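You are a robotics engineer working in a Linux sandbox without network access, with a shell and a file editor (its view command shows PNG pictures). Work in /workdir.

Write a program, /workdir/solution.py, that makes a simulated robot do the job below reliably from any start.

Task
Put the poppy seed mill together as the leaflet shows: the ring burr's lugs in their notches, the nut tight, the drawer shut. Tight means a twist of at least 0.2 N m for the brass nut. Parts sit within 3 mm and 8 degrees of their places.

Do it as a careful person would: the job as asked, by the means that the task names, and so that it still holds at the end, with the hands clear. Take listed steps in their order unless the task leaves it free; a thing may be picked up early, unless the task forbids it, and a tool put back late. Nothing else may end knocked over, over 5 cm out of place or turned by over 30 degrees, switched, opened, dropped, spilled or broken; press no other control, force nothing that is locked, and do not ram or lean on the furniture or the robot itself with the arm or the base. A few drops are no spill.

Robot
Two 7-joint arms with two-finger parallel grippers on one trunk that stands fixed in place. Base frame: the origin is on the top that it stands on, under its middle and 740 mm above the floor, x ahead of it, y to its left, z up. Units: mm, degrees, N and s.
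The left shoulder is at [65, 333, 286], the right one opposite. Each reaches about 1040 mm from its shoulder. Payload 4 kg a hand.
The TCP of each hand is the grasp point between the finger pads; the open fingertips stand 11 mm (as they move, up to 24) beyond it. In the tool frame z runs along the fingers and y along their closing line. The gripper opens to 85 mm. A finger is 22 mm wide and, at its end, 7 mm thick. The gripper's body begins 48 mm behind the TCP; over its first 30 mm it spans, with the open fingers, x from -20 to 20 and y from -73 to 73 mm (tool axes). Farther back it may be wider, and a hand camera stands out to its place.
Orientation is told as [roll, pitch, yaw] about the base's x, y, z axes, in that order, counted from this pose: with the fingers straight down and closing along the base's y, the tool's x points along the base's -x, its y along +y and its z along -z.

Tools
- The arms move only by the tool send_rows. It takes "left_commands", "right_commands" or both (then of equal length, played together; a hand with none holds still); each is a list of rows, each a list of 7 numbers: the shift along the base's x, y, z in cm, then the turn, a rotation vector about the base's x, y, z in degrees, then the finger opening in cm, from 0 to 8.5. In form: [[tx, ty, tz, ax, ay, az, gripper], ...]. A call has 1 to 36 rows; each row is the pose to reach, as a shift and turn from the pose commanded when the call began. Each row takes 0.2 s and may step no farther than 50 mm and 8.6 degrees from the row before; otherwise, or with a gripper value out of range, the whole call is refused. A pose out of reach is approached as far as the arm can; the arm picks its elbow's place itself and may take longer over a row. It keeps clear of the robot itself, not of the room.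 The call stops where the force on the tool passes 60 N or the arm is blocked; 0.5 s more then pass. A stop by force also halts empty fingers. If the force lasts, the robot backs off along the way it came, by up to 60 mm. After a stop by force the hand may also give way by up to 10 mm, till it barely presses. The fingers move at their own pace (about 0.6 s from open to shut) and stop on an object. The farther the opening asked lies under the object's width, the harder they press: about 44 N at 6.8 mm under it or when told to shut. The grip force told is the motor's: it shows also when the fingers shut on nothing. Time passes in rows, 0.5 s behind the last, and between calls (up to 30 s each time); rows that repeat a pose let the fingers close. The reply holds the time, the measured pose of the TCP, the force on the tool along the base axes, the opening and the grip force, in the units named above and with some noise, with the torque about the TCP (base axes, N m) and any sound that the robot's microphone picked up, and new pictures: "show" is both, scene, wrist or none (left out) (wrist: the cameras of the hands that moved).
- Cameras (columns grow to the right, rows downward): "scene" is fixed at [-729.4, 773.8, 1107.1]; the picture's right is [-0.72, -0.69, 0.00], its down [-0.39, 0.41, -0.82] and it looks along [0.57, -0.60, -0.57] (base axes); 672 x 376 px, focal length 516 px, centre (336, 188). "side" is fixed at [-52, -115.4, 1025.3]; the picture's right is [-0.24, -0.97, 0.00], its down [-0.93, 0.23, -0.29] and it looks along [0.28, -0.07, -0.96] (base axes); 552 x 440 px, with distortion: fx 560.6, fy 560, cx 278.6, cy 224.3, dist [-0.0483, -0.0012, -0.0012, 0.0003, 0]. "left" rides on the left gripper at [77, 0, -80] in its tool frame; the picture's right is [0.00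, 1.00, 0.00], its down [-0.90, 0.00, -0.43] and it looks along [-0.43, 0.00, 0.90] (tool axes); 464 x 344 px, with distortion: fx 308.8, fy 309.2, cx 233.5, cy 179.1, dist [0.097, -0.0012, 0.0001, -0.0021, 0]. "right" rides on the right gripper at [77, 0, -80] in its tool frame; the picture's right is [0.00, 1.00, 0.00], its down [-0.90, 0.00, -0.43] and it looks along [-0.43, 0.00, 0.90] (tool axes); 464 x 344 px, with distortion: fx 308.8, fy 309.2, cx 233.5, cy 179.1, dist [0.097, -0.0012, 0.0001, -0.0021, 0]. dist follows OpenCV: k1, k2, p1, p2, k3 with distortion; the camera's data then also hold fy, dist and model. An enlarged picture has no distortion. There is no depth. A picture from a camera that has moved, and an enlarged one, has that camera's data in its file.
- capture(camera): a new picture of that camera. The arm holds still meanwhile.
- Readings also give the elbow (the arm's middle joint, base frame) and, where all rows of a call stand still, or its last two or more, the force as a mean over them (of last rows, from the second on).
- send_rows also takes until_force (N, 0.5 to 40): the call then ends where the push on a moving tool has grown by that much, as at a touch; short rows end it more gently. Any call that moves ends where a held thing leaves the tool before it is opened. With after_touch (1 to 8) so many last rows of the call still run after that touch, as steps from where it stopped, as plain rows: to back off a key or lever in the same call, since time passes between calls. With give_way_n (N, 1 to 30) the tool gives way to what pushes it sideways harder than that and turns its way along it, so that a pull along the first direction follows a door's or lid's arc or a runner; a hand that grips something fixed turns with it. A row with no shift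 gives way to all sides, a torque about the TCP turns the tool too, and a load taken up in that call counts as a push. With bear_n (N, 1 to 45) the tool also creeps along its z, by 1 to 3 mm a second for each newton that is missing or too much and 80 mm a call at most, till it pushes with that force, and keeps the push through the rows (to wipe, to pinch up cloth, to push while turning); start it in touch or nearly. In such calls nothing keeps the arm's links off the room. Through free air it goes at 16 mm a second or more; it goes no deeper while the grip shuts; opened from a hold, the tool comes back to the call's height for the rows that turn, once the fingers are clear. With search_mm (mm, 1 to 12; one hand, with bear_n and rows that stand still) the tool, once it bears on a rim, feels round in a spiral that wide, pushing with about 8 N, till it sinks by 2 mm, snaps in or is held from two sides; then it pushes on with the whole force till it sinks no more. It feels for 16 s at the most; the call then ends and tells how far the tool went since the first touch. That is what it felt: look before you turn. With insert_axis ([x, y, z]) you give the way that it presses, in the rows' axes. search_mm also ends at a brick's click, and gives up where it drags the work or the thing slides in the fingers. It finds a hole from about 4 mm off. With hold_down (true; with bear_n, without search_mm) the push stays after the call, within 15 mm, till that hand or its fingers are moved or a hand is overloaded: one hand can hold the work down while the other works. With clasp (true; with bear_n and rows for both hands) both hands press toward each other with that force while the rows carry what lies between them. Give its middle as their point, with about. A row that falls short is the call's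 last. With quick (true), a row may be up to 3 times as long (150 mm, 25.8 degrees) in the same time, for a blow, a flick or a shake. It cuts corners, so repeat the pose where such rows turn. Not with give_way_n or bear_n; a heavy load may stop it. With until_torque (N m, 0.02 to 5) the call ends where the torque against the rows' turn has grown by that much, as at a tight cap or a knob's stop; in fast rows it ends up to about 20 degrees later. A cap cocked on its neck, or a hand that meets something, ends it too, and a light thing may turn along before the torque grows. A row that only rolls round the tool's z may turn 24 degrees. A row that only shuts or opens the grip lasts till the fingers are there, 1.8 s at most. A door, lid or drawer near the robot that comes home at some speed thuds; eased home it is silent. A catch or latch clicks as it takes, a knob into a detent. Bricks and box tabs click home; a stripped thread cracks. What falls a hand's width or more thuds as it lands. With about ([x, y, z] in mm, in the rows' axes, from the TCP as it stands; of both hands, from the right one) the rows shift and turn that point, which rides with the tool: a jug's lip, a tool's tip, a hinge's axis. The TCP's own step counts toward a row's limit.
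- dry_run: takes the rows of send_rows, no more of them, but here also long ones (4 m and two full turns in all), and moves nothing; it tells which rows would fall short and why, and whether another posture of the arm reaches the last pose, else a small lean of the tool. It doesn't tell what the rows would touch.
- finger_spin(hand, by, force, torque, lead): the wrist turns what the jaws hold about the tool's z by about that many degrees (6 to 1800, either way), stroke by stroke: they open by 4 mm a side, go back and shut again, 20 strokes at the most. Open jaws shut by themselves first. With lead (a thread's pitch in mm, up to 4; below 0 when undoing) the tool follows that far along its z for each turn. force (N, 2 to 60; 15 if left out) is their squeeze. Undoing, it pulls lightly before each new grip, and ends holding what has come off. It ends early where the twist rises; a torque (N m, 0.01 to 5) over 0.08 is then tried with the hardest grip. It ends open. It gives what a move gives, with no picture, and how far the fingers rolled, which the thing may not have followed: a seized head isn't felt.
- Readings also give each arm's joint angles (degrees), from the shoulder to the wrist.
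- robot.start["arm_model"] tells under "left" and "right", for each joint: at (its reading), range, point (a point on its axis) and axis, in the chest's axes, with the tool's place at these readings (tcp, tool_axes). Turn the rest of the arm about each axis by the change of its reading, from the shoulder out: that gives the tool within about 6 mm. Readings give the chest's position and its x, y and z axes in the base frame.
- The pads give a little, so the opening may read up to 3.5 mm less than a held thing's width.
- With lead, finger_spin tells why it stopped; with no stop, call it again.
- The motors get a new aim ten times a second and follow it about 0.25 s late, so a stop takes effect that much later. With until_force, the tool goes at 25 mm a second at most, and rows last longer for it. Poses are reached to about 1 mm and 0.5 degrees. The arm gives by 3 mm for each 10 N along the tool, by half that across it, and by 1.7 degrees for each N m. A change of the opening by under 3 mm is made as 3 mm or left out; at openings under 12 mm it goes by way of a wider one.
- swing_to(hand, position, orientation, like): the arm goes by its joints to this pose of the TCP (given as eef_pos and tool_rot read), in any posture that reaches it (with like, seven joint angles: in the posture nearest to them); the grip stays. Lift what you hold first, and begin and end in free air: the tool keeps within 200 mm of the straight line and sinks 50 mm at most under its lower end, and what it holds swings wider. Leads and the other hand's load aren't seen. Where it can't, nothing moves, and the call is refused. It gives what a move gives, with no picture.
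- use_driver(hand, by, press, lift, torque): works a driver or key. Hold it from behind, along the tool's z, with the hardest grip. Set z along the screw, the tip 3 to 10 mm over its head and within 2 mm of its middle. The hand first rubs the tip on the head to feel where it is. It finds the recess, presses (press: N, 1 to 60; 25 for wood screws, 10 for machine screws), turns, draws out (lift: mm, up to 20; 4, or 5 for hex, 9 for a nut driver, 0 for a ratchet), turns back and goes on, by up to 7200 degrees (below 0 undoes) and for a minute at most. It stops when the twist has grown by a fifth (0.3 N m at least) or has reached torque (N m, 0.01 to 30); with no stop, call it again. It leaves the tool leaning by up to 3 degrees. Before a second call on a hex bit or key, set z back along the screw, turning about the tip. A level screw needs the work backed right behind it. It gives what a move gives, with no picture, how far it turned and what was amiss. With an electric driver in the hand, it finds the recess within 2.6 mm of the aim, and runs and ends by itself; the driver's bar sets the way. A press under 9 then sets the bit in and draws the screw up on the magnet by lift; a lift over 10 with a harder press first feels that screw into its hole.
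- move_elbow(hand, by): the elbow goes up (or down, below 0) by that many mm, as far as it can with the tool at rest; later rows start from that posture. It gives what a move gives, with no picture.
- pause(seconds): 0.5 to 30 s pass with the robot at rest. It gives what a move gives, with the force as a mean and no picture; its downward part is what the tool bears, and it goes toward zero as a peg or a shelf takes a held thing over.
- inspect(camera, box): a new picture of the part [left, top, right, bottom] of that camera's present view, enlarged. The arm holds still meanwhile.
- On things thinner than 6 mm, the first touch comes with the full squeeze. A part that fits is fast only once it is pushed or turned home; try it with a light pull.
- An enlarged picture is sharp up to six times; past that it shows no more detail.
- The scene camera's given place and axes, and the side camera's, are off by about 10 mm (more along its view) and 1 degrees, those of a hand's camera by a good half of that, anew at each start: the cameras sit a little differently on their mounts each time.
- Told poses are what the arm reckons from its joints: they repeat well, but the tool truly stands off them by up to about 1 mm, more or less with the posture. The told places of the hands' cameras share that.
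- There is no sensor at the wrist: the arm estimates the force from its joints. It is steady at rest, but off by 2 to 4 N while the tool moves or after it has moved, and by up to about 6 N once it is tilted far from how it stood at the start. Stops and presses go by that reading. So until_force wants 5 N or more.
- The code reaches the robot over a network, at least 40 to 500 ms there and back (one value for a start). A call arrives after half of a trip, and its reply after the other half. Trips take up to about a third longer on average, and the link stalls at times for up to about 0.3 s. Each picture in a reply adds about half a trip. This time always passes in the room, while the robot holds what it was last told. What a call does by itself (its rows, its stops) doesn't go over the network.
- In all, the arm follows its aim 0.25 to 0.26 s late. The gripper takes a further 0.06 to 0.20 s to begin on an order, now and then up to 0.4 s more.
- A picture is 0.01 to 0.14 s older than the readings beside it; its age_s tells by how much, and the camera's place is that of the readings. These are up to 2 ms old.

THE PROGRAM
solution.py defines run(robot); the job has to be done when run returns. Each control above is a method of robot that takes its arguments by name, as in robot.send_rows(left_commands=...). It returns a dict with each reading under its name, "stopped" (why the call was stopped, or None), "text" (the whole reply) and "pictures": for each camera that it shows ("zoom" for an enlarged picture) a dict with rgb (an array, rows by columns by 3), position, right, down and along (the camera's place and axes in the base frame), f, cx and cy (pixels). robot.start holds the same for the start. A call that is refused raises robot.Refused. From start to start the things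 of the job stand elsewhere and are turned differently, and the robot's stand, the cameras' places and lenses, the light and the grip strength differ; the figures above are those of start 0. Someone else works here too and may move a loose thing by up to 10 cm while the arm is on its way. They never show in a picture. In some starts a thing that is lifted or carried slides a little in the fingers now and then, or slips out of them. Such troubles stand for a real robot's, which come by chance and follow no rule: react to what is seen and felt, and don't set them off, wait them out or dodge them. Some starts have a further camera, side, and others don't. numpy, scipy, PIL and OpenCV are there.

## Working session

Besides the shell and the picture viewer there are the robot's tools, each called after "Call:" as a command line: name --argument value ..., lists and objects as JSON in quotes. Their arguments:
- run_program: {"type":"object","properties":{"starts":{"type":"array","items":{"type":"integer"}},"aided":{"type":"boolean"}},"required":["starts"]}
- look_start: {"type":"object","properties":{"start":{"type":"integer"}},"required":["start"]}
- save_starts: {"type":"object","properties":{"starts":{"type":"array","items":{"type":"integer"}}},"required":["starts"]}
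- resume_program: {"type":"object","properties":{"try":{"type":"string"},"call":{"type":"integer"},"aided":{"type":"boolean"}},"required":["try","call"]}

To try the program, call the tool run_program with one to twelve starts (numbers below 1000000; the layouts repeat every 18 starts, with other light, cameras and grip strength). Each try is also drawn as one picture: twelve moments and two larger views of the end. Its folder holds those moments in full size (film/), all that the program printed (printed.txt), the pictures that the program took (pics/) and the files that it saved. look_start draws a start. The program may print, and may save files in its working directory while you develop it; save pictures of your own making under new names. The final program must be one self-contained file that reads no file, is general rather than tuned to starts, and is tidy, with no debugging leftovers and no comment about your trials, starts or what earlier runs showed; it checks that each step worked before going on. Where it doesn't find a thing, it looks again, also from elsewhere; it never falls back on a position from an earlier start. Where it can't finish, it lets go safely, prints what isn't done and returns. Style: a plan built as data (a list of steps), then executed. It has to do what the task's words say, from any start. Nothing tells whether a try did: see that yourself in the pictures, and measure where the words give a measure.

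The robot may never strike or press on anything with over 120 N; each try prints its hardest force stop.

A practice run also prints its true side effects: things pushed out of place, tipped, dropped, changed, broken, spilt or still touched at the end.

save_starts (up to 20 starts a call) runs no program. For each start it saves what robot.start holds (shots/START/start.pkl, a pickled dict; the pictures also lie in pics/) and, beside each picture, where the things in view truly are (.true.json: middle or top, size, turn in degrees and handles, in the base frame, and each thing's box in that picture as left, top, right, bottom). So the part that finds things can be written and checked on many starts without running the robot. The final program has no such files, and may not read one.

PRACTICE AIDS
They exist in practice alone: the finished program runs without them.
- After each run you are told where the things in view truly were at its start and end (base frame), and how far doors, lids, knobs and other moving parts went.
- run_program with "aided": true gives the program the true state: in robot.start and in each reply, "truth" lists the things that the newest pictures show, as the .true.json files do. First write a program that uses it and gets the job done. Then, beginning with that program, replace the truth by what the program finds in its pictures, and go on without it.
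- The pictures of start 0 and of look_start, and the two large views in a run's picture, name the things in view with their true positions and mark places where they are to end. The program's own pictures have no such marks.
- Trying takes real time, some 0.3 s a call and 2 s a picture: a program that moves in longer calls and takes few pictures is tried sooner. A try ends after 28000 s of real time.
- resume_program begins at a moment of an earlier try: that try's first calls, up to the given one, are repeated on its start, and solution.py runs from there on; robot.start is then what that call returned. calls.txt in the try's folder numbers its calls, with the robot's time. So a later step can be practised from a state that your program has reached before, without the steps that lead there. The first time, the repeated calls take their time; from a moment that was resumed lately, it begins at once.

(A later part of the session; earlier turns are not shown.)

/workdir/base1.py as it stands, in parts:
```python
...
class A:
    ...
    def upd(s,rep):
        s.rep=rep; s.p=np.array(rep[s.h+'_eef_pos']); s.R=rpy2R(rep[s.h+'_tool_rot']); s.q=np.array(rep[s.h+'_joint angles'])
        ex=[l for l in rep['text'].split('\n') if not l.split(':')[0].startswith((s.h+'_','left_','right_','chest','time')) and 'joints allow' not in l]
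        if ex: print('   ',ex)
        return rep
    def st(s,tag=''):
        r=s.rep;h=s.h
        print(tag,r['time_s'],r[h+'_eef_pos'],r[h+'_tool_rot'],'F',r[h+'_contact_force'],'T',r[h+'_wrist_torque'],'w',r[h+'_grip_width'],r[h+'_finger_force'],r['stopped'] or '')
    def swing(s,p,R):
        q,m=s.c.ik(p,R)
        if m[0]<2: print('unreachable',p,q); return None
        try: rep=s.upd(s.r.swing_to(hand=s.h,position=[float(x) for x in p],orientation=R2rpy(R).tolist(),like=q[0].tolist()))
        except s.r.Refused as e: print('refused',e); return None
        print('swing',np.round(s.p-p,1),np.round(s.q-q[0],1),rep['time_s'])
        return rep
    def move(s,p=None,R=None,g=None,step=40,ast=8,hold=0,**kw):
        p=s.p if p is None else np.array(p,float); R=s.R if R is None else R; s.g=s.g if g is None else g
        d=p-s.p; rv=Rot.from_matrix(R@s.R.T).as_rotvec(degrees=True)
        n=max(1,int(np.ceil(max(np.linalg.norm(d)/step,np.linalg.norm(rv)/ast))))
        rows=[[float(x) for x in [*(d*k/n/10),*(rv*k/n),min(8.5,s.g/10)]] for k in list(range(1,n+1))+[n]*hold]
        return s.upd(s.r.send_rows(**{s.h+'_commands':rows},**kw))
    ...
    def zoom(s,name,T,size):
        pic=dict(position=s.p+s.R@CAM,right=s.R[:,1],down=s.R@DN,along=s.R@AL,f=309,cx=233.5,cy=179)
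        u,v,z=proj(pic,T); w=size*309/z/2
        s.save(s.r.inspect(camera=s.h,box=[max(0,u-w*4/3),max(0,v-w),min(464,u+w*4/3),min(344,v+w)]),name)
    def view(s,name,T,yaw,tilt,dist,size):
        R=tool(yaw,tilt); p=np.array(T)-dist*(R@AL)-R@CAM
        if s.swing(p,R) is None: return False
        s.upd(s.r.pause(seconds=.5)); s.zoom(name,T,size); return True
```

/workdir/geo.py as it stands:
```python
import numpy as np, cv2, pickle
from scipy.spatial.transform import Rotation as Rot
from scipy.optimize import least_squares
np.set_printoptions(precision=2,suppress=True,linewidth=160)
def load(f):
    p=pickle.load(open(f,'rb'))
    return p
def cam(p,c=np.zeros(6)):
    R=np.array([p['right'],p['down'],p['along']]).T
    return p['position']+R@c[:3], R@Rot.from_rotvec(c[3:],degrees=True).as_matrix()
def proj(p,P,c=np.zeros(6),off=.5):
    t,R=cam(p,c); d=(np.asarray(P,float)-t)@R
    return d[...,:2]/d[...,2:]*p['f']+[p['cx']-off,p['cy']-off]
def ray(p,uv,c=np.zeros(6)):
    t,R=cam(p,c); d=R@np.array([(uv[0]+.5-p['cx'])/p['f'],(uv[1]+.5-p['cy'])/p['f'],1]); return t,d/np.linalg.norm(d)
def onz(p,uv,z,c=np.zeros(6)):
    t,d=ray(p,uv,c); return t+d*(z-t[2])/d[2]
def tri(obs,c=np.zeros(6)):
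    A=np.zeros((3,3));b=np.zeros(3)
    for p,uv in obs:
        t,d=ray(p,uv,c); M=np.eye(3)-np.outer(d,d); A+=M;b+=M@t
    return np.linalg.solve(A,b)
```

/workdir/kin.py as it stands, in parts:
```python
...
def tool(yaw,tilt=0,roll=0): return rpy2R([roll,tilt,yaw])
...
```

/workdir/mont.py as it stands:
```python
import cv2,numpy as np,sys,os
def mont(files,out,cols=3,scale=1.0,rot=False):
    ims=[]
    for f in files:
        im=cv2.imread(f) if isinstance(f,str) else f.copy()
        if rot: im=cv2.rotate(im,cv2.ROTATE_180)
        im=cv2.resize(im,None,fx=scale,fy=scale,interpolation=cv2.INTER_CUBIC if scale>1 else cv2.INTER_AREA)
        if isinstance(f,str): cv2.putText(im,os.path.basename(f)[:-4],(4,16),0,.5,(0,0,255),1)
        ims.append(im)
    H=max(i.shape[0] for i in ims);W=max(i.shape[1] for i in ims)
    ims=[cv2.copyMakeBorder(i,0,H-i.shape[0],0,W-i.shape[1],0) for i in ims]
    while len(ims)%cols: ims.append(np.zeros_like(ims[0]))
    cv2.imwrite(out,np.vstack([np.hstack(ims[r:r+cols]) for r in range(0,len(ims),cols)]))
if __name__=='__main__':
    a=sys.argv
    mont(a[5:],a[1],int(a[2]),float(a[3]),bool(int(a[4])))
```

```bash
cd /workdir; cat > fitdev.py <<'E'
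from geo import *
from scipy.ndimage import map_coordinates, gaussian_filter1d
def circ(r,z,cx=0,cy=0,n=48,skip=None):
    a=(np.arange(n)+.5)*2*np.pi/n
    P=np.c_[cx+r*np.cos(a),cy+r*np.sin(a),np.full(n,z)]; T=np.c_[-np.sin(a),np.cos(a),0*a]
    if skip is not None: k=np.abs(np.cos(a))>skip; P=P[k];T=T[k]
    return P,T
def line(a,b,n=10,m=.08):
    a=np.array(a,float);b=np.array(b,float); t=np.linspace(m,1-m,n)[:,None]
    return a+t*(b-a),np.tile((b-a)/np.linalg.norm(b-a),(n,1))
def rect(x0,x1,y0,y1,z,n=10):
    c=[(x0,y0,z),(x1,y0,z),(x1,y1,z),(x0,y1,z)]
    return [line(c[i],c[(i+1)%4],n) for i in range(4)]
def sil(r,z0,z1,eye,n=8,cx=0,cy=0,r1=None):
    r1=r if r1 is None else r1
    a=np.arctan2(eye[1]-cy,eye[0]-cx); D=np.hypot(eye[0]-cx,eye[1]-cy)
    re=r+(r1-r)*(eye[2]-z0)/(z1-z0); b=np.arccos(np.clip(re/D,-.95,.95))
    return [line((cx+r*np.cos(a+s*b),cy+r*np.sin(a+s*b),z0),(cx+r1*np.cos(a+s*b),cy+r1*np.sin(a+s*b),z1),n) for s in(-1,1)]
def hidden(P,eye,solids,e=.5):
    d=eye-P; d/=np.linalg.norm(d,axis=1)[:,None]
    Q=P[:,None]+d[:,None]*np.arange(.8,130,.8)[None,:,None]; x,y,z=Q[...,0],Q[...,1],Q[...,2]
    h=np.zeros(len(P),bool)
    for s in solids:
        if s[0]=='b': h|=((x>s[1]+e)&(x<s[2]-e)&(y>s[3]+e)&(y<s[4]-e)&(z>s[5]+e)&(z<s[6]-e)).any(1)
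        else:
            _,ri,ro,z0,z1=s[:5]; r=np.hypot(x-(s[5] if len(s)>5 else 0),y); t=(z-z0)/(z1-z0)
            f=lambda v:v if np.isscalar(v) else v[0]+(v[1]-v[0])*t
            h|=((r>f(ri)+e)&(r<f(ro)-e)&(z>z0+e)&(z<z1-e)).any(1)
    return h
def feat(p):
    if 'F' not in p:
        im=cv2.GaussianBlur(p['rgb'].astype(np.float32),(0,0),.8); l=np.log(im+15); m=l.mean(2,keepdims=True)
        p['F']=np.dstack([m,(l-m)*1.5])
    return p['F']
def search(p,uv,nrm,k):
    F=feat(p); s=np.arange(-k-1,k+1.01,.5); tg=nrm[:,::-1]*[1,-1]
    Q=uv[:,None,None]+nrm[:,None,None]*s[None,:,None,None]+tg[:,None,None]*np.array([-2,-1,0,1,2])[None,None,:,None]
    v=cv2.remap(F,Q[...,0].reshape(len(uv),-1).astype(np.float32),Q[...,1].reshape(len(uv),-1).astype(np.float32),cv2.INTER_LINEAR,borderMode=cv2.BORDER_REPLICATE).reshape(len(uv),len(s),5,4).mean(2)
    g=np.linalg.norm(v[:,2:]-v[:,:-2],axis=2); s=s[1:-1]
    pk=(g[:,1:-1]>g[:,:-2])&(g[:,1:-1]>=g[:,2:]); sc=pk*np.sqrt(g[:,1:-1])*np.exp(-.5*(s[1:-1]/(k*.8))**2)
    i=sc.argmax(1)+1; r=np.arange(len(uv)); a,b,c=g[r,i-1],g[r,i],g[r,i+1]
    return s[i]+.5*np.clip(.5*(a-c)/np.minimum(a-2*b+c,-1e-6),-1,1), b*(sc.max(1)>0)
def fit(model,dims,free,pics,pose,c,ks,fitcam=True,off=.5,out=None,perview=True):
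    dims=dict(dims); n=len(pics)
    x=np.r_[pose,c,[dims[k] for k in free],np.zeros(3*n)].astype(float); c0=np.array(c)
    def geom(x,i,p):
        D={**dims,**dict(zip(free,x[9:]))}; R=Rot.from_euler('z',x[2],degrees=True).as_matrix(); t=np.r_[x[:2],0]+x[9+len(free)+3*i:][:3]
        eye=(cam(p,x[3:9])[0]-t)@R; E,S=model(D,eye)
        P=np.vstack([e[0] for e in E]);T=np.vstack([e[1] for e in E])
        return P,T,S,eye,R,t
    for k in ks:
        M=[]
        for i,p in enumerate(pics):
            P,T,S,eye,R,t=geom(x,i,p); uv=proj(p,P@R.T+t,x[3:9],off); tg=proj(p,(P+.1*T)@R.T+t,x[3:9],off)-uv
            nr=tg[:,::-1]*[1,-1]/np.linalg.norm(tg,axis=1)[:,None]; H,W=p['rgb'].shape[:2]
            ok=~hidden(P,eye,S)&(uv>3).all(1)&(uv<[W-4,H-4]).all(1)
            ppm=p['f']/np.linalg.norm(eye-P.mean(0))
            d,g=search(p,uv,nr,max(2,round(k*ppm))); 
            M.append((ok&(g>.03),uv+nr*d[:,None],nr,ppm,ok))
        def res(x):
            r=[]
            for i,p in enumerate(pics):
                P,T,S,eye,R,t=geom(x,i,p); ok,q,nr,ppm,_=M[i]
                r.append(((proj(p,P[ok]@R.T+t,x[3:9],off)-q[ok])*nr[ok]).sum(1)/ppm)
            pr=np.r_[(x[3:9]-c0)/np.array([6,6,6,.6,.6,.6])*(.3 if fitcam else 300),x[9+len(free):]*(2 if perview and k<1.6 else 100),(x[9:9+len(free)]-[dims[k] for k in free])*.05]
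            return np.concatenate(r+[pr])
        nE=sum(m[0].sum() for m in M)
        for it in range(3):
            r=res(x); J=np.array([(res(x+1e-3*e)-r)/1e-3 for e in np.eye(len(x))]).T
            w=np.ones(len(r)); w[:nE]=1/(1+(r[:nE]/(k/4))**2)
            x=x-np.linalg.solve((J.T*w)@J+1e-6*np.eye(len(x)),(J.T*w)@r)
    D={**dims,**dict(zip(free,x[9:]))}
    print('pose',x[:3],'cam',x[3:9],'med',np.median(abs(r[:nE])).round(3)); print({k:round(float(D[k]),2) for k in free}); print(x[9+len(free):].reshape(-1,3).round(2).tolist())
    if out:
        ims=[]
        for i,p in enumerate(pics):
            P,T,S,eye,R,t=geom(x,i,p); uv=proj(p,P@R.T+t,x[3:9],off)
            im=cv2.resize((255*(p['rgb'][:,:,::-1]/255)**.7).astype(np.uint8),None,fx=2,fy=2,interpolation=cv2.INTER_CUBIC)
            for u in uv[M[i][4]]: cv2.circle(im,(int((u[0]*2+.5)*8),int((u[1]*2+.5)*8)),10,(0,0,255),-1,cv2.LINE_AA,3)
            ims.append(im)
        from mont import mont; mont([ims[i] for i in out[1]],out[0],2)
    return D,x[:3],x[3:9]
E
cat > /tmp/f1.py <<'E'
import sys; sys.path.insert(0,'/workdir')
from fitdev import *
d='runs/005_start7/'
pics=[load(d+f'm{i}.pkl') for i in range(9)]+[load(d+f's{i}.pkl') for i in range(9)]
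def mill(D,eye):
    g=type('o',(),D)
    E=[circ(g.ro,g.zh,skip=.2),circ(g.ri,g.zh,skip=.2)]+rect(-g.a,g.a,-g.b,g.b,g.zb)
    for k in range(6): E.append(circ(g.hr,g.zf,g.hR*np.cos(k*np.pi/3),g.hR*np.sin(k*np.pi/3),12))
    for s in(-1,1):
        E+=[line((-g.pw,s*g.pl,g.pz),(g.pw,s*g.pl,g.pz),6)]+[line((u*g.pw,s*56,g.pz),(u*g.pw,s*g.pl,g.pz),6) for u in(-1,1)]
        E+=[line((u*g.nw,s*g.ri,g.zh),(u*g.nw,s*g.ro,g.zh),4,.2) for u in(-1,1)]
    E+=sil(g.rs,85,g.zs,eye,10)+sil(g.rt,139,g.zt-2,eye,5)+[circ(g.rtt,g.zt,n=12),circ(g.rss,g.zs,n=20)]
    S=[('b',-g.a,g.a,-g.b,g.b,48,g.zb),('b',-47,47,-47,47,0,50),('t',g.ri,g.ro,g.zb,g.zh),('t',-1,g.rs,g.zb,g.zs),('t',-1,4.5,g.zs,138),('t',-1,g.rt,130,g.zt)]
    return E,S
D=dict(ro=38,ri=29.5,zh=78,a=51,b=52,zb=56,hr=3.5,zf=56.2,hR=17,pw=11,pl=80,pz=3,nw=4.5,rs=6,zs=127,rt=3,zt=151,rtt=2.3,rss=5.5)
D,pose,c=fit(mill,D,['ro','ri','zh','a','b','zb'],pics[:9],[420,-144.7,0],[1.5,3.9,1,-.46,.17,.29],[4,3,2])
D,pose,c=fit(mill,D,list(D),pics,pose,c,[2,1.5,1,.7],out=('v/a.png',[0,7,9,15]))
E
time python3 /tmp/f1.py
```

```text
pose [ 419.12 -144.81    0.07] cam [ 2.    3.9   3.16 -0.41  0.11  0.33] med 0.284
{'ro': 37.4, 'ri': 28.65, 'zh': 78.69, 'a': 51.92, 'b': 52.69, 'zb': 56.74}
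[[-0.0, 0.0, -0.0], [0.0, -0.0, -0.0], [-0.0, 0.0, 0.0], [0.0, 0.0, 0.0], [0.0, -0.0, -0.0], [-0.0, 0.0, -0.0], [0.0, -0.0, 0.0], [0.0, -0.0, 0.0], [-0.0, 0.0, -0.0]]
pose [ 419.05 -145.26    0.04] cam [ 1.87  4.51  6.32 -0.37  0.13  0.38] med 0.116
{'ro': 36.9, 'ri': 28.34, 'zh': 79.4, 'a': 51.38, 'b': 51.97, 'zb': 57.77, 'hr': 3.54, 'zf': 58.55, 'hR': 16.08, 'pw': 11.67, 'pl': 79.72, 'pz': 3.28, 'nw': 4.24, 'rs': 5.87, 'zs': 125.64, 'rt': 2.89, 'zt': 151.18, 'rtt': 1.96, 'rss': 5.88}
[[-0.24, 0.03, -0.2], [0.15, -0.09, -0.1], [-0.07, 0.08, 0.04], [0.13, 0.15, -0.03], [-0.12, -0.17, -0.04], [0.02, 0.19, -0.08], [0.23, -0.01, 0.08], [0.08, -0.13, -0.07], [-0.18, -0.0, -0.01], [-0.23, 0.06, -0.1], [0.15, -0.12, 0.11], [-0.02, 0.18, 0.19], [0.05, 0.15, -0.0], [-0.1, -0.19, 0.08], [0.02, 0.05, -0.05], [0.14, 0.0, 0.11], [-0.01, -0.14, 0.03], [-0.01, -0.02, 0.04]]
real	0m24.447s
user	0m26.228s
sys	0m0.420s
```

View /workdir/v/a.png

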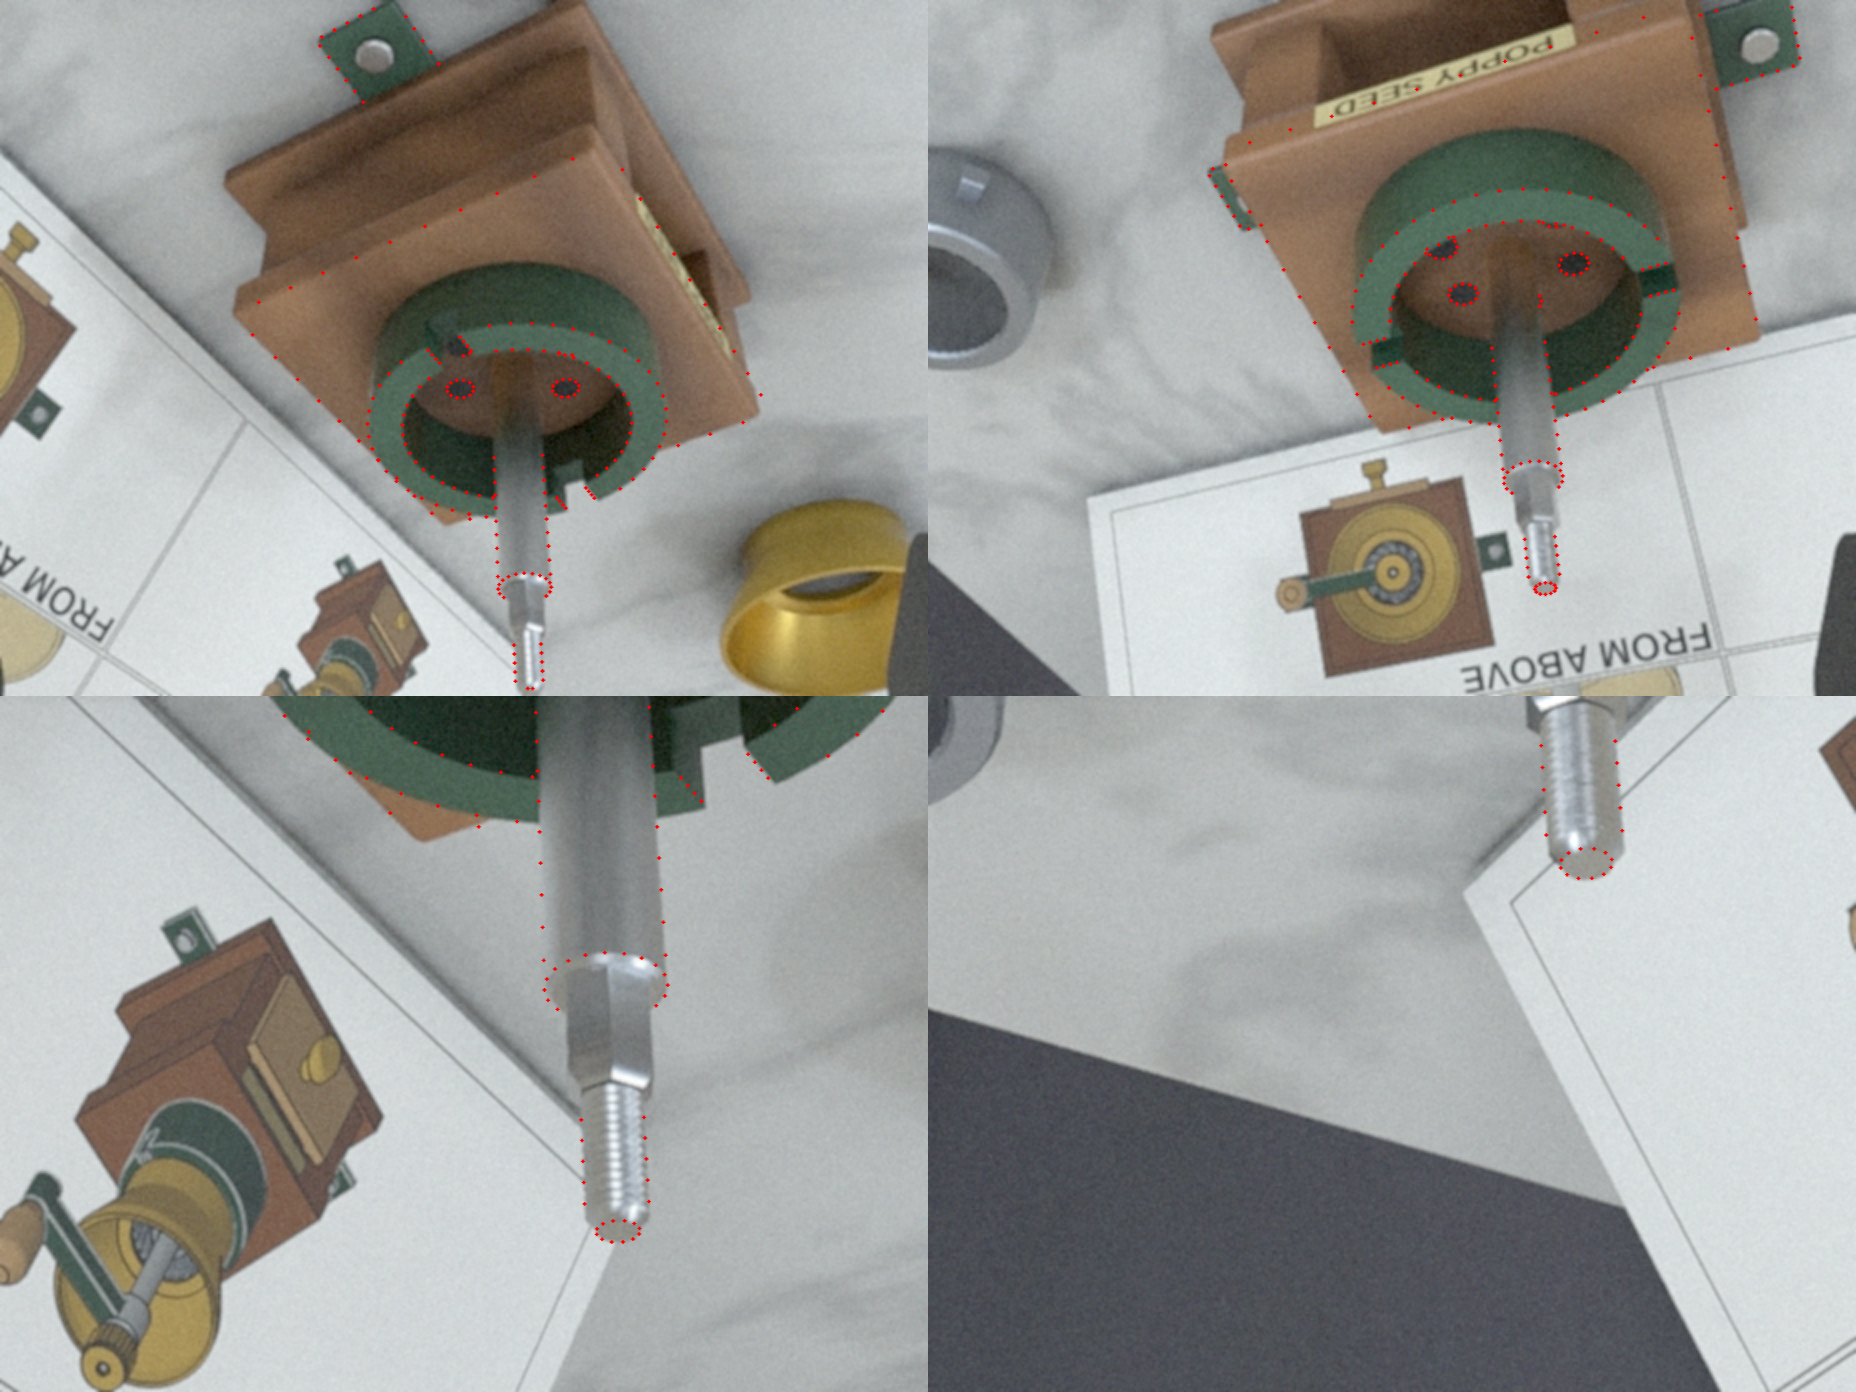

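```bash
cd /workdir; cat > /tmp/f2.py <<'E'
import sys,glob; sys.path.insert(0,'/workdir')
from fitdev import *
d='runs/005_start7/'
L=lambda n:[load(f) for f in sorted(glob.glob(d+n+'?.pkl'))]
def funnel(D,eye):
    g=type('o',(),D)
    E=[circ(g.ro,g.h),circ(g.ri,g.h),circ(g.fo,g.zf),circ(g.fi,g.zf),circ(g.sk,0.3)]+sil(g.sk,1,10,eye,4)
    S=[('t',(g.fo,g.ri),(g.fo+3,g.ro),g.zf,g.h),('t',g.fi,g.sk,g.zf-2,g.zf),('t',g.sk-3,g.sk,0,g.zf)]
    return E,S
D=dict(ro=48,h=40,ri=45.3,fo=29.5,fi=22,zf=14,sk=32)
P=L('funnel')
D,pose,c=fit(lambda D,e:(funnel(D,e)[0][:2],[]),D,[],P,[392,66,0],np.zeros(6),[8,5,3,2])
D,pose,c=fit(funnel,D,['ri','fo','fi','zf','sk'],P,pose,c,[3,2,1.5,1,.6],out=('v/f.png',[1,2]))
cl=c
def ann(D,eye):
    g=type('o',(),D)
    return [circ(g.ro,g.h),circ(g.ri,g.h)]+sil(g.rs,1,g.h-2,eye,6),[('t',g.ri,g.ro,0,g.h)]
fit(ann,dict(ro=11.2,ri=6.7,h=8,rs=11.5),['ro','ri','rs'],L('washer'),[223,-205,0],cl,[2.5,1.5,1,.5],False,out=('v/w.png',[0,1]))
fit(ann,dict(ro=12.5,ri=3.6,h=14,rs=13.4),['ro','ri','rs'],L('nut'),[142,-211,0],cl,[2.5,1.5,1,.5],False,out=('v/n.png',[0,1]))
def cone(D,eye):
    g=type('o',(),D)
    return [circ(g.ro,g.h),circ(g.ri,g.h),circ(g.rb,1)],[('t',g.ri,(g.rb,g.ro),6,g.h),('t',g.ri,g.rb,0,6.5)]
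fit(cone,dict(ro=10.5,ri=6.7,h=26,rb=19),['ro','ri','rb'],L('cone'),[311,-215,0],cl,[2.5,1.5,1,.5],False,out=('v/c.png',[0,1]))
def ring(D,eye):
    g=type('o',(),D)
    E=[circ(g.ro,g.h),circ(g.ri,g.h)]+sil(g.rs,1,g.h-2,eye,6)
    for s in(-1,1): E+=[line((s*g.lr,-g.lw,g.lz),(s*g.lr,g.lw,g.lz),5,.2)]+[line((s*29,u*g.lw,g.lz),(s*g.lr,u*g.lw,g.lz),5,.15) for u in(-1,1)]
    return E,[('t',g.ri,g.ro,0,g.h)]
fit(ring,dict(ro=27.5,ri=21.8,h=34,rs=28,lr=35.5,lw=3.2,lz=21),['ro','ri','rs','lr','lw','lz'],L('ring'),[401,-306,-49],[1.87,4.51,6.32,-0.37,0.13,0.38],[2.5,1.5,1,.5],False,out=('v/r.png',[0,1]))
def drawer(D,eye):
    g=type('o',(),D)
    E=[line((s*w,g.y1,g.h),(s*w,g.y2-(w==g.wi)*3,g.h)) for s in(-1,1) for w in(g.w,g.wi)]+[line((-g.w,g.y2,g.h),(g.w,g.y2,g.h)),line((-g.wi,g.y3,g.h),(g.wi,g.y3,g.h))]
    E+=rect(-g.pw,g.pw,g.y0,g.y1,g.ph,6)+[line((s*g.w,g.y1,g.z0),(s*g.w,g.y2,g.z0)) for s in(-1,1)]+[line((s*g.w,g.y2,g.z0),(s*g.w,g.y2,g.h),5) for s in(-1,1)]+[line((s*g.pw,y,g.z0),(s*g.pw,y,g.ph),5) for s in(-1,1) for y in (g.y0,g.y1)]
    S=[('b',-g.pw,g.pw,g.y0,g.y1,0,g.ph),('b',g.wi,g.w,g.y1,g.y2,0,g.h),('b',-g.w,-g.wi,g.y1,g.y2,0,g.h),('b',-g.w,g.w,g.y3,g.y2,0,g.h)]
    return E,S
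P=L('drawer')
R=Rot.from_euler('z',138,degrees=True).as_matrix(); loc=lambda X:(X-[207,-33,0])@R
print('rear',loc(tri([(P[0],(155,366-0-0)),(P[1],(238,356))],cl)))
for nm,o in {'rearA':{0:(50,139),1:(382,132),2:(387,222),3:(122,307)},'rearB':{0:(154,20),1:(242,57),2:(301,289),3:(259,330)},'plA':{0:(231,319),1:(252,297),2:(182,127),3:(334,142)},'knob':{0:(328,276),2:(83,125),3:(250,37)}}.items():
    print(nm,loc(tri([(P[i],u) for i,u in o.items()],cl)))
E
python3 /tmp/f2.py; python3 -c "
from mont import *
mont(['v/f.png','v/w.png','v/n.png','v/c.png','v/r.png'],'v/a.png',2,.5)"
```

```text
pose [392.61  65.96  19.35] cam [ 4.15 -0.84 -0.44 -0.14  0.09  0.08] med 5.708
{}
[[-0.0, -0.0, 0.0], [-0.0, 0.0, 0.0], [0.0, -0.0, -0.0], [-0.0, -0.0, 0.0]]
pose [391.99  65.94 -17.84] cam [ 4.76 -1.94 -3.2  -0.09 -0.17 -0.09] med 0.772
{'ri': 47.82, 'fo': 30.17, 'fi': 21.43, 'zf': 11.35, 'sk': 32.81}
[[-0.03, 0.03, -0.02], [0.01, 0.05, 0.04], [0.09, -0.01, -0.09], [-0.06, -0.06, 0.06]]
pose [ 222.6  -205.42 -407.64] cam [ 4.76 -1.94 -3.2  -0.09 -0.17 -0.09] med 1.227
{'ro': 11.23, 'ri': 6.67, 'rs': 11.2}
[[-0.01, -0.05, 0.0], [0.1, -0.02, -0.01], [-0.0, 0.02, 0.01], [-0.08, 0.04, 0.0]]
pose [ 141.13 -210.35  111.5 ] cam [ 4.76 -1.94 -3.2  -0.09 -0.17 -0.09] med 0.1
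{'ro': 1.71, 'ri': 1.07, 'rs': 13.17}
[[-0.16, 0.01, 0.02], [0.04, -0.05, -0.06], [0.12, 0.04, -0.04]]
pose [ 311.   -214.89   38.22] cam [ 4.76 -1.94 -3.2  -0.09 -0.17 -0.09] med 0.139
{'ro': 10.84, 'ri': 6.53, 'rb': 19.07}
[[0.11, -0.05, 0.03], [-0.11, 0.05, 0.0]]
pose [ 399.91 -304.83  -49.34] cam [ 1.87  4.51  6.32 -0.37  0.13  0.38] med 0.055
{'ro': 27.01, 'ri': 21.37, 'rs': 27.82, 'lr': 34.9, 'lw': 3.13, 'lz': 20.79}
[[0.02, -0.13, -0.04], [0.06, 0.16, 0.17], [0.08, -0.04, -0.07], [-0.16, 0.0, -0.0]]
rear [-15.07   7.59 118.72]
rearA [ 0.24 60.43 40.84]
rearB [-3.3  51.32 42.16]
plA [-17.27 -27.    52.32]
knob [  0.39 -56.18  22.29]
```

View /workdir/v/a.png

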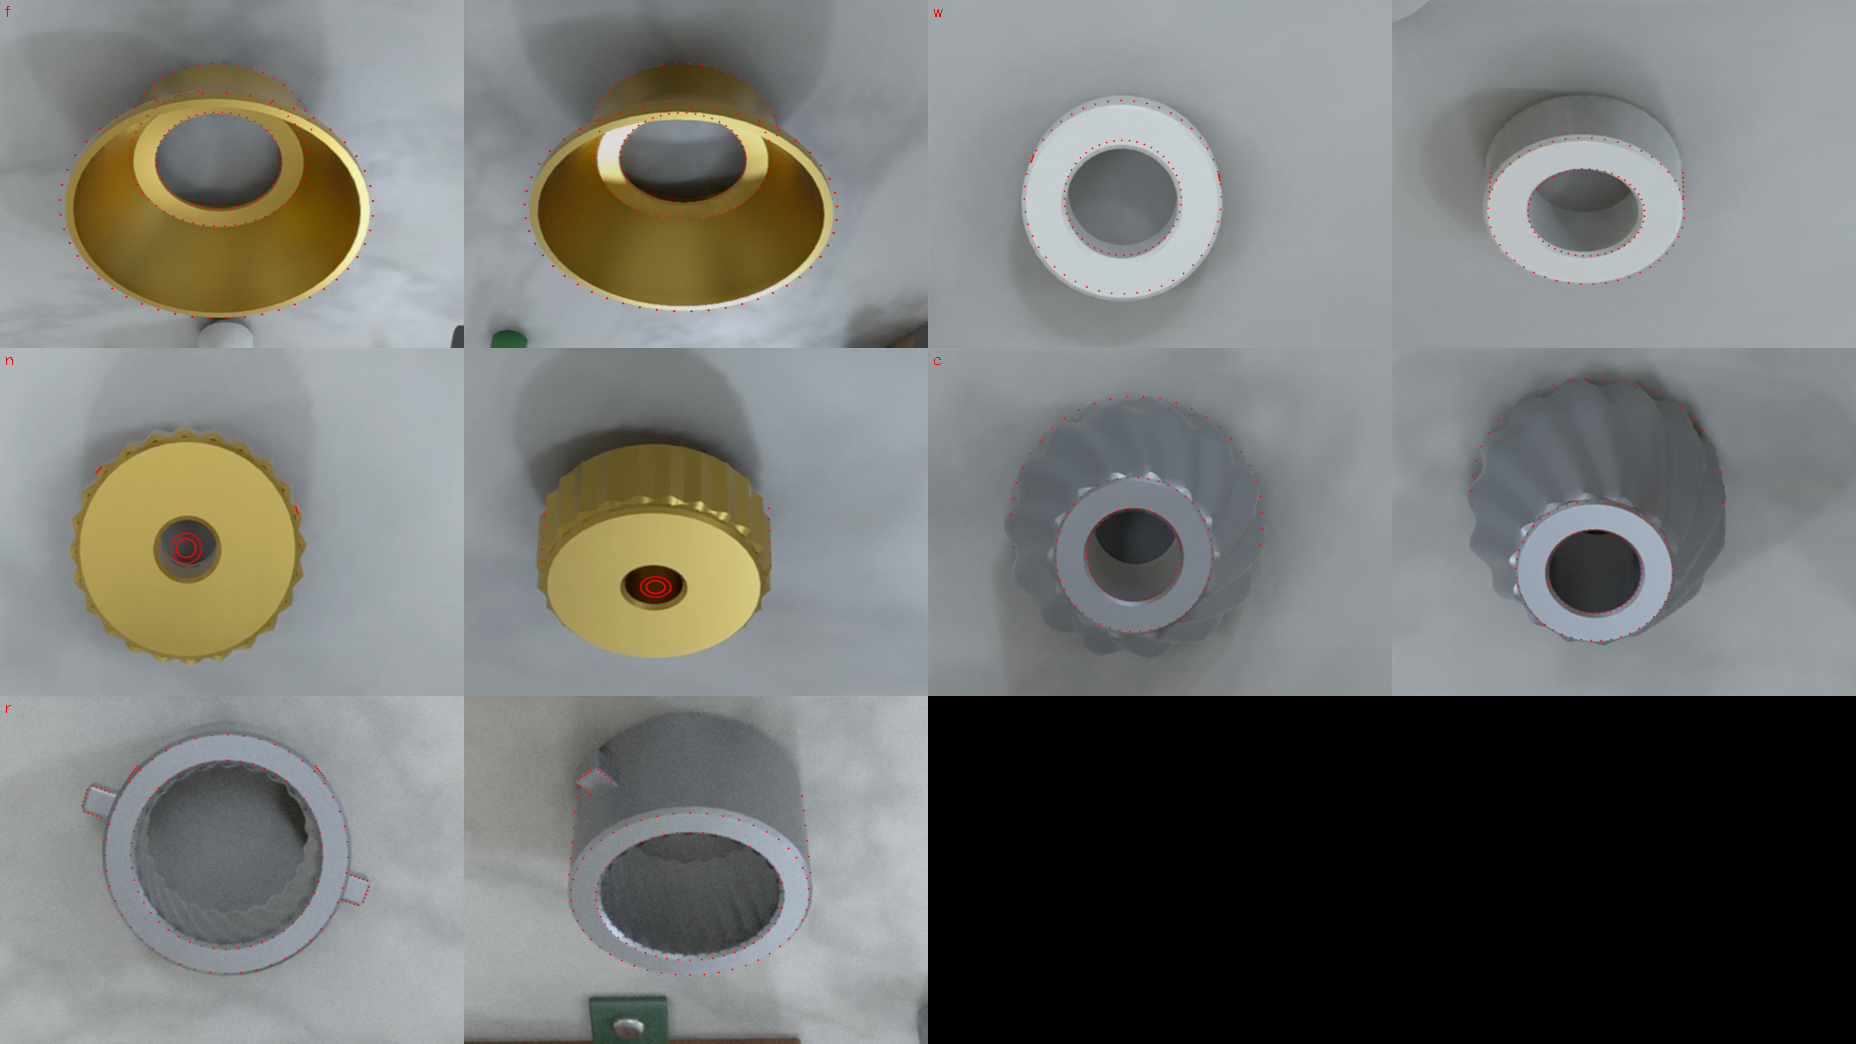

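```bash
cd /workdir; python3 - <<'E'
s=open('fitdev.py').read()
s=s.replace("off=.5,out=None,perview=True):","off=.5,out=None,perview=True,rnd=False):").replace("pr=np.r_[","pr=np.r_[x[2]*100*rnd,")
open('fitdev.py','w').write(s)
s=open('/tmp/f2.py').read()
s=s.replace("D=dict(ro=48,h=40,ri=45.3,fo=29.5,fi=22,zf=14,sk=32)","D=dict(ro=47,h=40,ri=44.3,fo=29.5,fi=21.5,zf=11,sk=32)")
s=s.replace("D,pose,c=fit(lambda D,e:(funnel(D,e)[0][:2],[]),D,[],P,[392,66,0],np.zeros(6),[8,5,3,2])","pose=[392,66,0];c=[4.76,-1.94,-3.2,-0.09,-0.17,-0.09]")
s=s.replace("['ri','fo','fi','zf','sk'],P,pose,c,[3,2,1.5,1,.6],","['ro','ri','fo','fi','zf','sk'],P,pose,c,[2,1.5,1,.6,.6],rnd=True,")
s=s.replace("False,out=('v/w","False,rnd=True,out=('v/w").replace("False,out=('v/n","False,rnd=True,out=('v/n").replace("False,out=('v/c","False,rnd=True,out=('v/c")
s=s.replace("ro=11.2,ri=6.7,h=8,rs=11.5","ro=10.6,ri=6.5,h=8,rs=11").replace("[2.5,1.5,1,.5]","[1.5,1,.5,.3]")
s=s[:s.index("R=Rot.from_euler('z',138")]
s+='''
R=Rot.from_euler('z',138,degrees=True).as_matrix(); loc=lambda X:(X-[207,-33,0])@R
for z in (30,):
  for u in [(50,139),(154,20),(231,290),(335,183)]: print(loc(onz(P[0],u,z,cl)))
for u in [(218,299),(231,319),(361,183),(343,165)]: print(loc(onz(P[0],u,37,cl)))
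D=dict(w=28.5,wi=25,y1=-29,y2=57.5,y3=54,y0=-37,h=30,pw=35.5,ph=37,z0=0.2)
fit(drawer,D,[k for k in D if k not in('y2','z0')],P,[207,-33,138],cl,[3,2,1.5,1,.6],False,out=('v/d.png',[0,2]))
def crank(D,eye):
    g=type('o',(),D)
    hx=[(g.hx/np.cos(np.pi/6)*np.cos(a),g.hx/np.cos(np.pi/6)*np.sin(a),g.h) for a in np.radians(np.arange(30,391,60))]
    E=[circ(g.r,g.h),circ(g.r,.2)]+[line(hx[i],hx[i+1],4,.2) for i in range(6)]+[line((12,s*g.w,g.az),(62,s*g.w,g.az)) for s in(-1,1)]+sil(g.kr,22,32,eye,5,g.L)
    return E,[('t',4,g.r,0,g.h),('b',9,g.L,-g.w,g.w,0,g.az),('t',-1,g.kr,12,40,g.L)]
a=np.radians(-109); D=dict(r=11,h=10,hx=4.3,w=5.5,az=9,kr=10.5,L=74)
fit(crank,D,['r','hx','w','az','kr','L','h'],L('crank'),[227-37*np.cos(a),-286-37*np.sin(a),-109],cl,[2,1.5,1,.5],False,out=('v/k.png',[0,1]))
'''
open('/tmp/f2.py','w').write(s)
E
python3 /tmp/f2.py | grep -v '^\[\['; python3 -c "
from mont import *
mont(['v/f.png','v/d.png','v/k.png','v/n.png'],'v/a.png',2,.5)"
```

```text
pose [391.84  66.06  -0.  ] cam [ 4.41 -2.15 -5.27 -0.03 -0.07 -0.07] med 0.118
{'ro': 46.97, 'ri': 44.28, 'fo': 29.39, 'fi': 21.75, 'zf': 11.58, 'sk': 33.16}
pose [ 223.   -205.56   -0.  ] cam [ 4.41 -2.15 -5.27 -0.03 -0.07 -0.07] med 0.026
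{'ro': 11.53, 'ri': 6.4, 'rs': 11.52}
pose [ 141.33 -210.51   -0.  ] cam [ 4.41 -2.15 -5.27 -0.03 -0.07 -0.07] med 0.05
{'ro': 12.27, 'ri': 3.77, 'rs': 13.4}
pose [ 311.04 -214.87   -0.  ] cam [ 4.41 -2.15 -5.27 -0.03 -0.07 -0.07] med 0.03
{'ro': 10.75, 'ri': 6.9, 'rb': 19.49}
pose [ 399.99 -304.88  -49.22] cam [ 1.87  4.51  6.32 -0.37  0.13  0.38] med 0.117
{'ro': 27.17, 'ri': 21.36, 'rs': 27.85, 'lr': 34.74, 'lw': 3.07, 'lz': 19.95}
[-29.45  58.49  30.  ]
[28.74 58.09 30.  ]
[-28.02 -30.51  30.  ]
[ 29.37 -31.05  30.  ]
[-31.94 -27.48  37.  ]
[-34.57 -36.46  37.  ]
[ 35.95 -36.23  37.  ]
[ 36.33 -26.78  37.  ]
pose [206.94 -32.47 138.16] cam [ 4.41 -2.15 -5.27 -0.03 -0.07 -0.07] med 0.185
{'w': 29.44, 'wi': 25.65, 'y1': -29.22, 'y3': 55.59, 'y0': -36.77, 'h': 31.62, 'pw': 35.79, 'ph': 36.34}
pose [ 239.18 -249.47 -108.56] cam [ 4.41 -2.15 -5.27 -0.03 -0.07 -0.07] med 0.044
{'r': 11.1, 'hx': 4.09, 'w': 5.9, 'az': 9.17, 'kr': 11.37, 'L': 74.87, 'h': 12.15}
```

View /workdir/v/a.png

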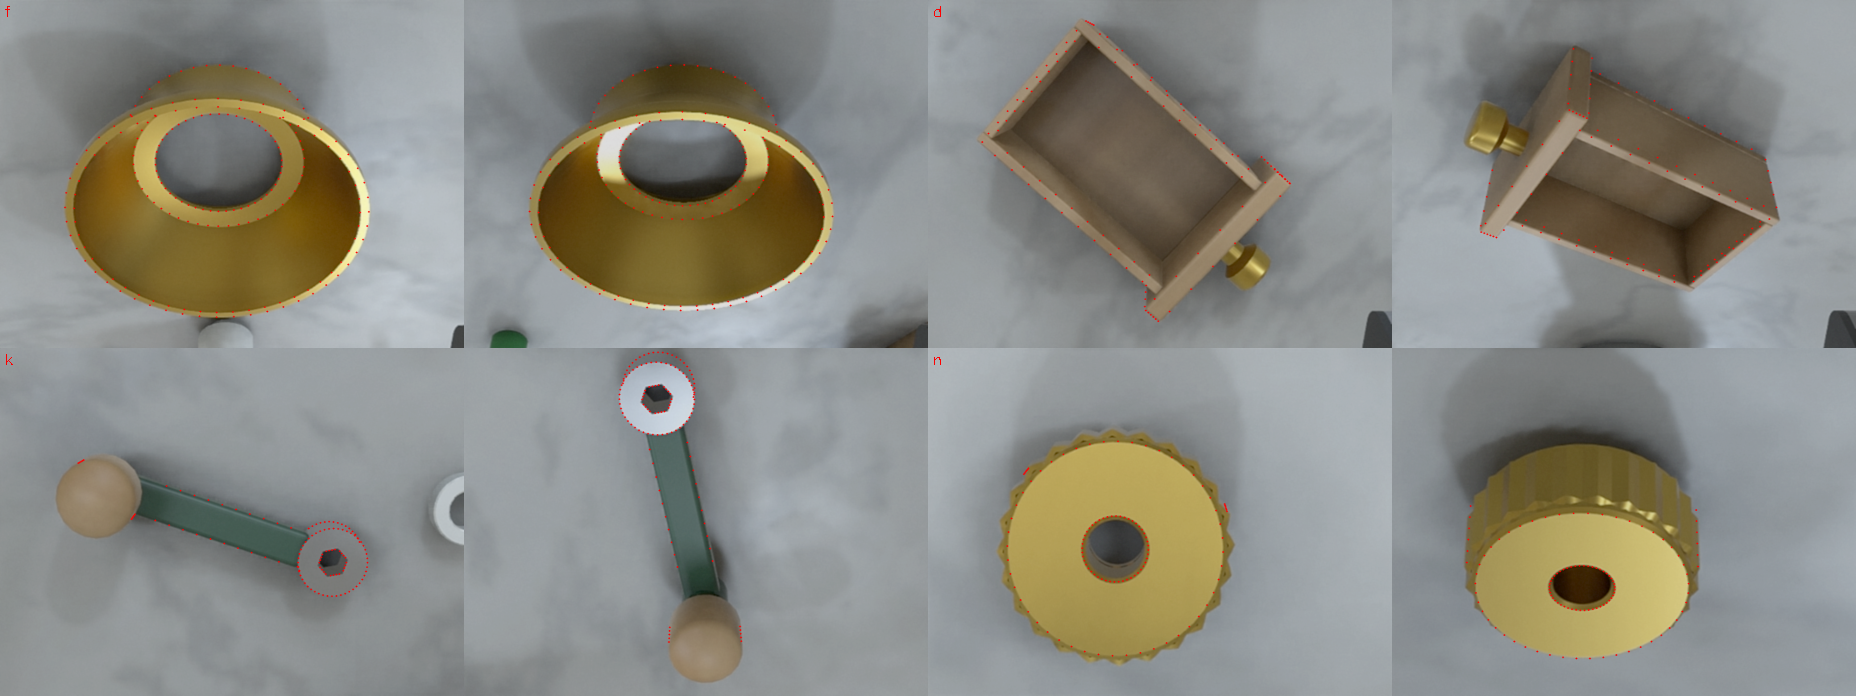

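```bash
cd /workdir
cat kin.py base1.py > solution.py; cat >> solution.py <<'E'
def run(robot):
    L=A(robot,'left'); R=A(robot,'right')
    L.swing([300,250,350],tool(90))
    # opening
    M=np.array([419,-145,0])
    R.view('op0',M+[-47,0,25],340,-25,280,90)
    R.view('op1',M+[-47,0,25],300,-30,280,90)
    R.view('op2',M+[-47,0,25],65,-30,300,90)
    # post
    R.view('post0',[0,0,100],110,-25,400,330)
    R.view('post1',[0,0,100],150,-25,400,330)
    R.view('post2',[0,0,250],130,-60,400,430)
    R.swing([400,-450,350],tool(90))
    L.view('post3',[0,0,100],240,-25,400,330)
    L.view('post4',[0,0,100],200,0,400,330)
    # gripper
    L.swing([330,60,200],tool(90))
    R.view('g0',[330,60,280],90,-55,380,260); L.move(g=25,hold=3); R.zoom('g1',[330,60,280],260)
    L.swing([330,60,200],tool(180)); R.zoom('g2',[330,60,280],260)
    R.swing([400,-450,350],tool(90))
    for g in (0,25,45,60,70,85):
        L.move([300,0,45],g=g,hold=3)
        L.move([300,0,30],hold=1)
        L.move([300,0,5],step=1,until_force=6); L.st(f'touch {g}')
        L.upd(robot.pause(seconds=.5)); L.st()
        L.move([300,0,45])
E
```

```text
(no output)
```

Call:
run_program --starts '[7]'

```text
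start 7: the program ran to its end; ended at 123 s after 62 calls; force stops 0; side effects: none; picture: runs/006_start7/film.png
truly, at the start (base frame, mm): thrust washer middle [223.0, -205.0, 4.0], turned -66.0 degrees; cone burr middle [311.0, -215.0, 13.0], turned -96.0 degrees; ring burr middle [401.0, -306.0, 17.0], turned -49.0 degrees; brass funnel middle [392.0, 66.0, 20.0], turned -69.0 degrees; crank middle [227.0, -286.0, 21.0], turned -109.0 degrees; seed drawer middle [207.0, -33.0, 19.0], turned 138.0 degrees; brass nut middle [142.0, -211.0, 7.0], turned -143.0 degrees; leaflet middle [625.0, -125.0, 133.0], turned -91.0 degrees; sugar snowman middle [410.0, 175.0, 24.0], turned -90.0 degrees; gingerbread tree middle [502.0, 265.0, 50.0], turned -90.0 degrees
truly, at the end (base frame, mm): thrust washer middle [223.0, -205.0, 4.0], turned -66.0 degrees; cone burr middle [311.0, -215.0, 13.0], turned -96.0 degrees; ring burr middle [401.0, -306.0, 17.0], turned -49.0 degrees; brass funnel middle [392.0, 66.0, 20.0], turned -69.0 degrees; crank middle [227.0, -286.0, 21.0], turned -109.0 degrees; seed drawer middle [207.0, -33.0, 19.0], turned 138.0 degrees; brass nut middle [142.0, -211.0, 7.0], turned -143.0 degrees; green gumdrop middle [275.0, 176.0, 9.0], turned -90.0 degrees; green gumdrop middle [225.0, 176.0, 9.0], turned -90.0 degrees; sugar snowman middle [410.0, 175.0, 24.0], turned -90.0 degrees; yellow gumdrop middle [275.0, 228.0, 9.0], turned -90.0 degrees; yellow gumdrop middle [225.0, 228.0, 9.0], turned -90.0 degrees; gingerbread fence middle [334.0, 265.0, 29.0], turned -90.0 degrees; gingerbread fence middle [376.0, 265.0, 29.0], turned -90.0 degrees; red gumdrop middle [275.0, 280.0, 9.0], turned -90.0 degrees; gingerbread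 man middle [418.0, 265.0, 44.0], turned -90.0 degrees
"]
touch 25 87.5 [300.1, -0.1, 23.9] [0.1, -0.1, -179.8] F [0.6, 1.7, 3.9] T [-0.19, 0.28, 0.14] w 24.8 0.3 stopped in row 10 (left hand): the force on the tool changed by as much as was asked; the commanded pose now lies on the row's line, as far along as the tool got
 88.5 [300.2, -0.2, 23.9] [0.2, -0.1, -179.8] F [0.7, 1.8, 3.6] T [-0.2, 0.28, 0.14] w 24.8 0.1 
    ["stopped in row 11 (left hand): the force on the tool changed by as much as was asked; the commanded pose now lies on the row's line, as far along as the tool got"]
touch 45 94.6 [300.2, 0.1, 21.8] [0.1, 0.0, -179.8] F [1.2, -0.6, 3.4] T [0.14, 0.33, 0.08] w 45.2 0.3 stopped in row 11 (left hand): the force on the tool changed by as much as was asked; the commanded pose now lies on the row's line, as far along as the tool got
 95.7 [300.2, 0.0, 21.8] [0.2, 0.0, -179.8] F [1.2, -0.8, 3.1] T [0.14, 0.33, 0.08] w 45.2 0.1 
    ["stopped in row 16 (left hand): the force on the tool changed by as much as was asked; the commanded pose now lies on the row's line, as far along as the tool got"]
touch 60 102.7 [300.0, -0.3, 18.9] [0.0, 0.0, -179.8] F [1.9, 0.6, 2.3] T [-0.02, 0.5, 0.11] w 59.9 0.1 stopped in row 16 (left hand): the force on the tool changed by as much as was asked; the commanded pose now lies on the row's line, as far along as the tool got
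 103.7 [300.0, -0.4, 18.8] [0.0, 0.0, -179.8] F [1.8, 0.7, 2.6] T [-0.03, 0.5, 0.1] w 59.9 0.2 
    ["stopped in row 19 (left hand): the force on the tool changed by as much as was asked; the commanded pose now lies on the row's line, as far along as the tool got"]
touch 70 111.2 [299.6, -0.5, 16.2] [0.0, 0.0, -179.8] F [3.0, 1.6, 2.4] T [-0.15, 0.76, 0.09] w 70.0 0.4 stopped in row 19 (left hand): the force on the tool changed by as much as was asked; the commanded pose now lies on the row's line, as far along as the tool got
 112.2 [299.6, -0.6, 16.2] [0.0, 0.0, -179.8] F [3.1, 1.9, 2.2] T [-0.15, 0.77, 0.08] w 70.0 0.2 
    ["stopped in row 23 (left hand): the force on the tool changed by as much as was asked; the commanded pose now lies on the row's line, as far along as the tool got"]
touch 85 120.7 [299.7, -0.6, 11.0] [0.0, 0.0, -179.8] F [1.8, 0.6, 3.1] T [-0.05, 0.45, 0.16] w 84.8 0.1 stopped in row 23 (left hand): the force on the tool changed by as much as was asked; the commanded pose now lies on the row's line, as far along as the tool got
 121.8 [299.7, -0.7, 11.0] [0.0, 0.0, -179.9] F [1.6, 0.7, 3.0] T [-0.06, 0.42, 0.14] w 85.1 0.1
```

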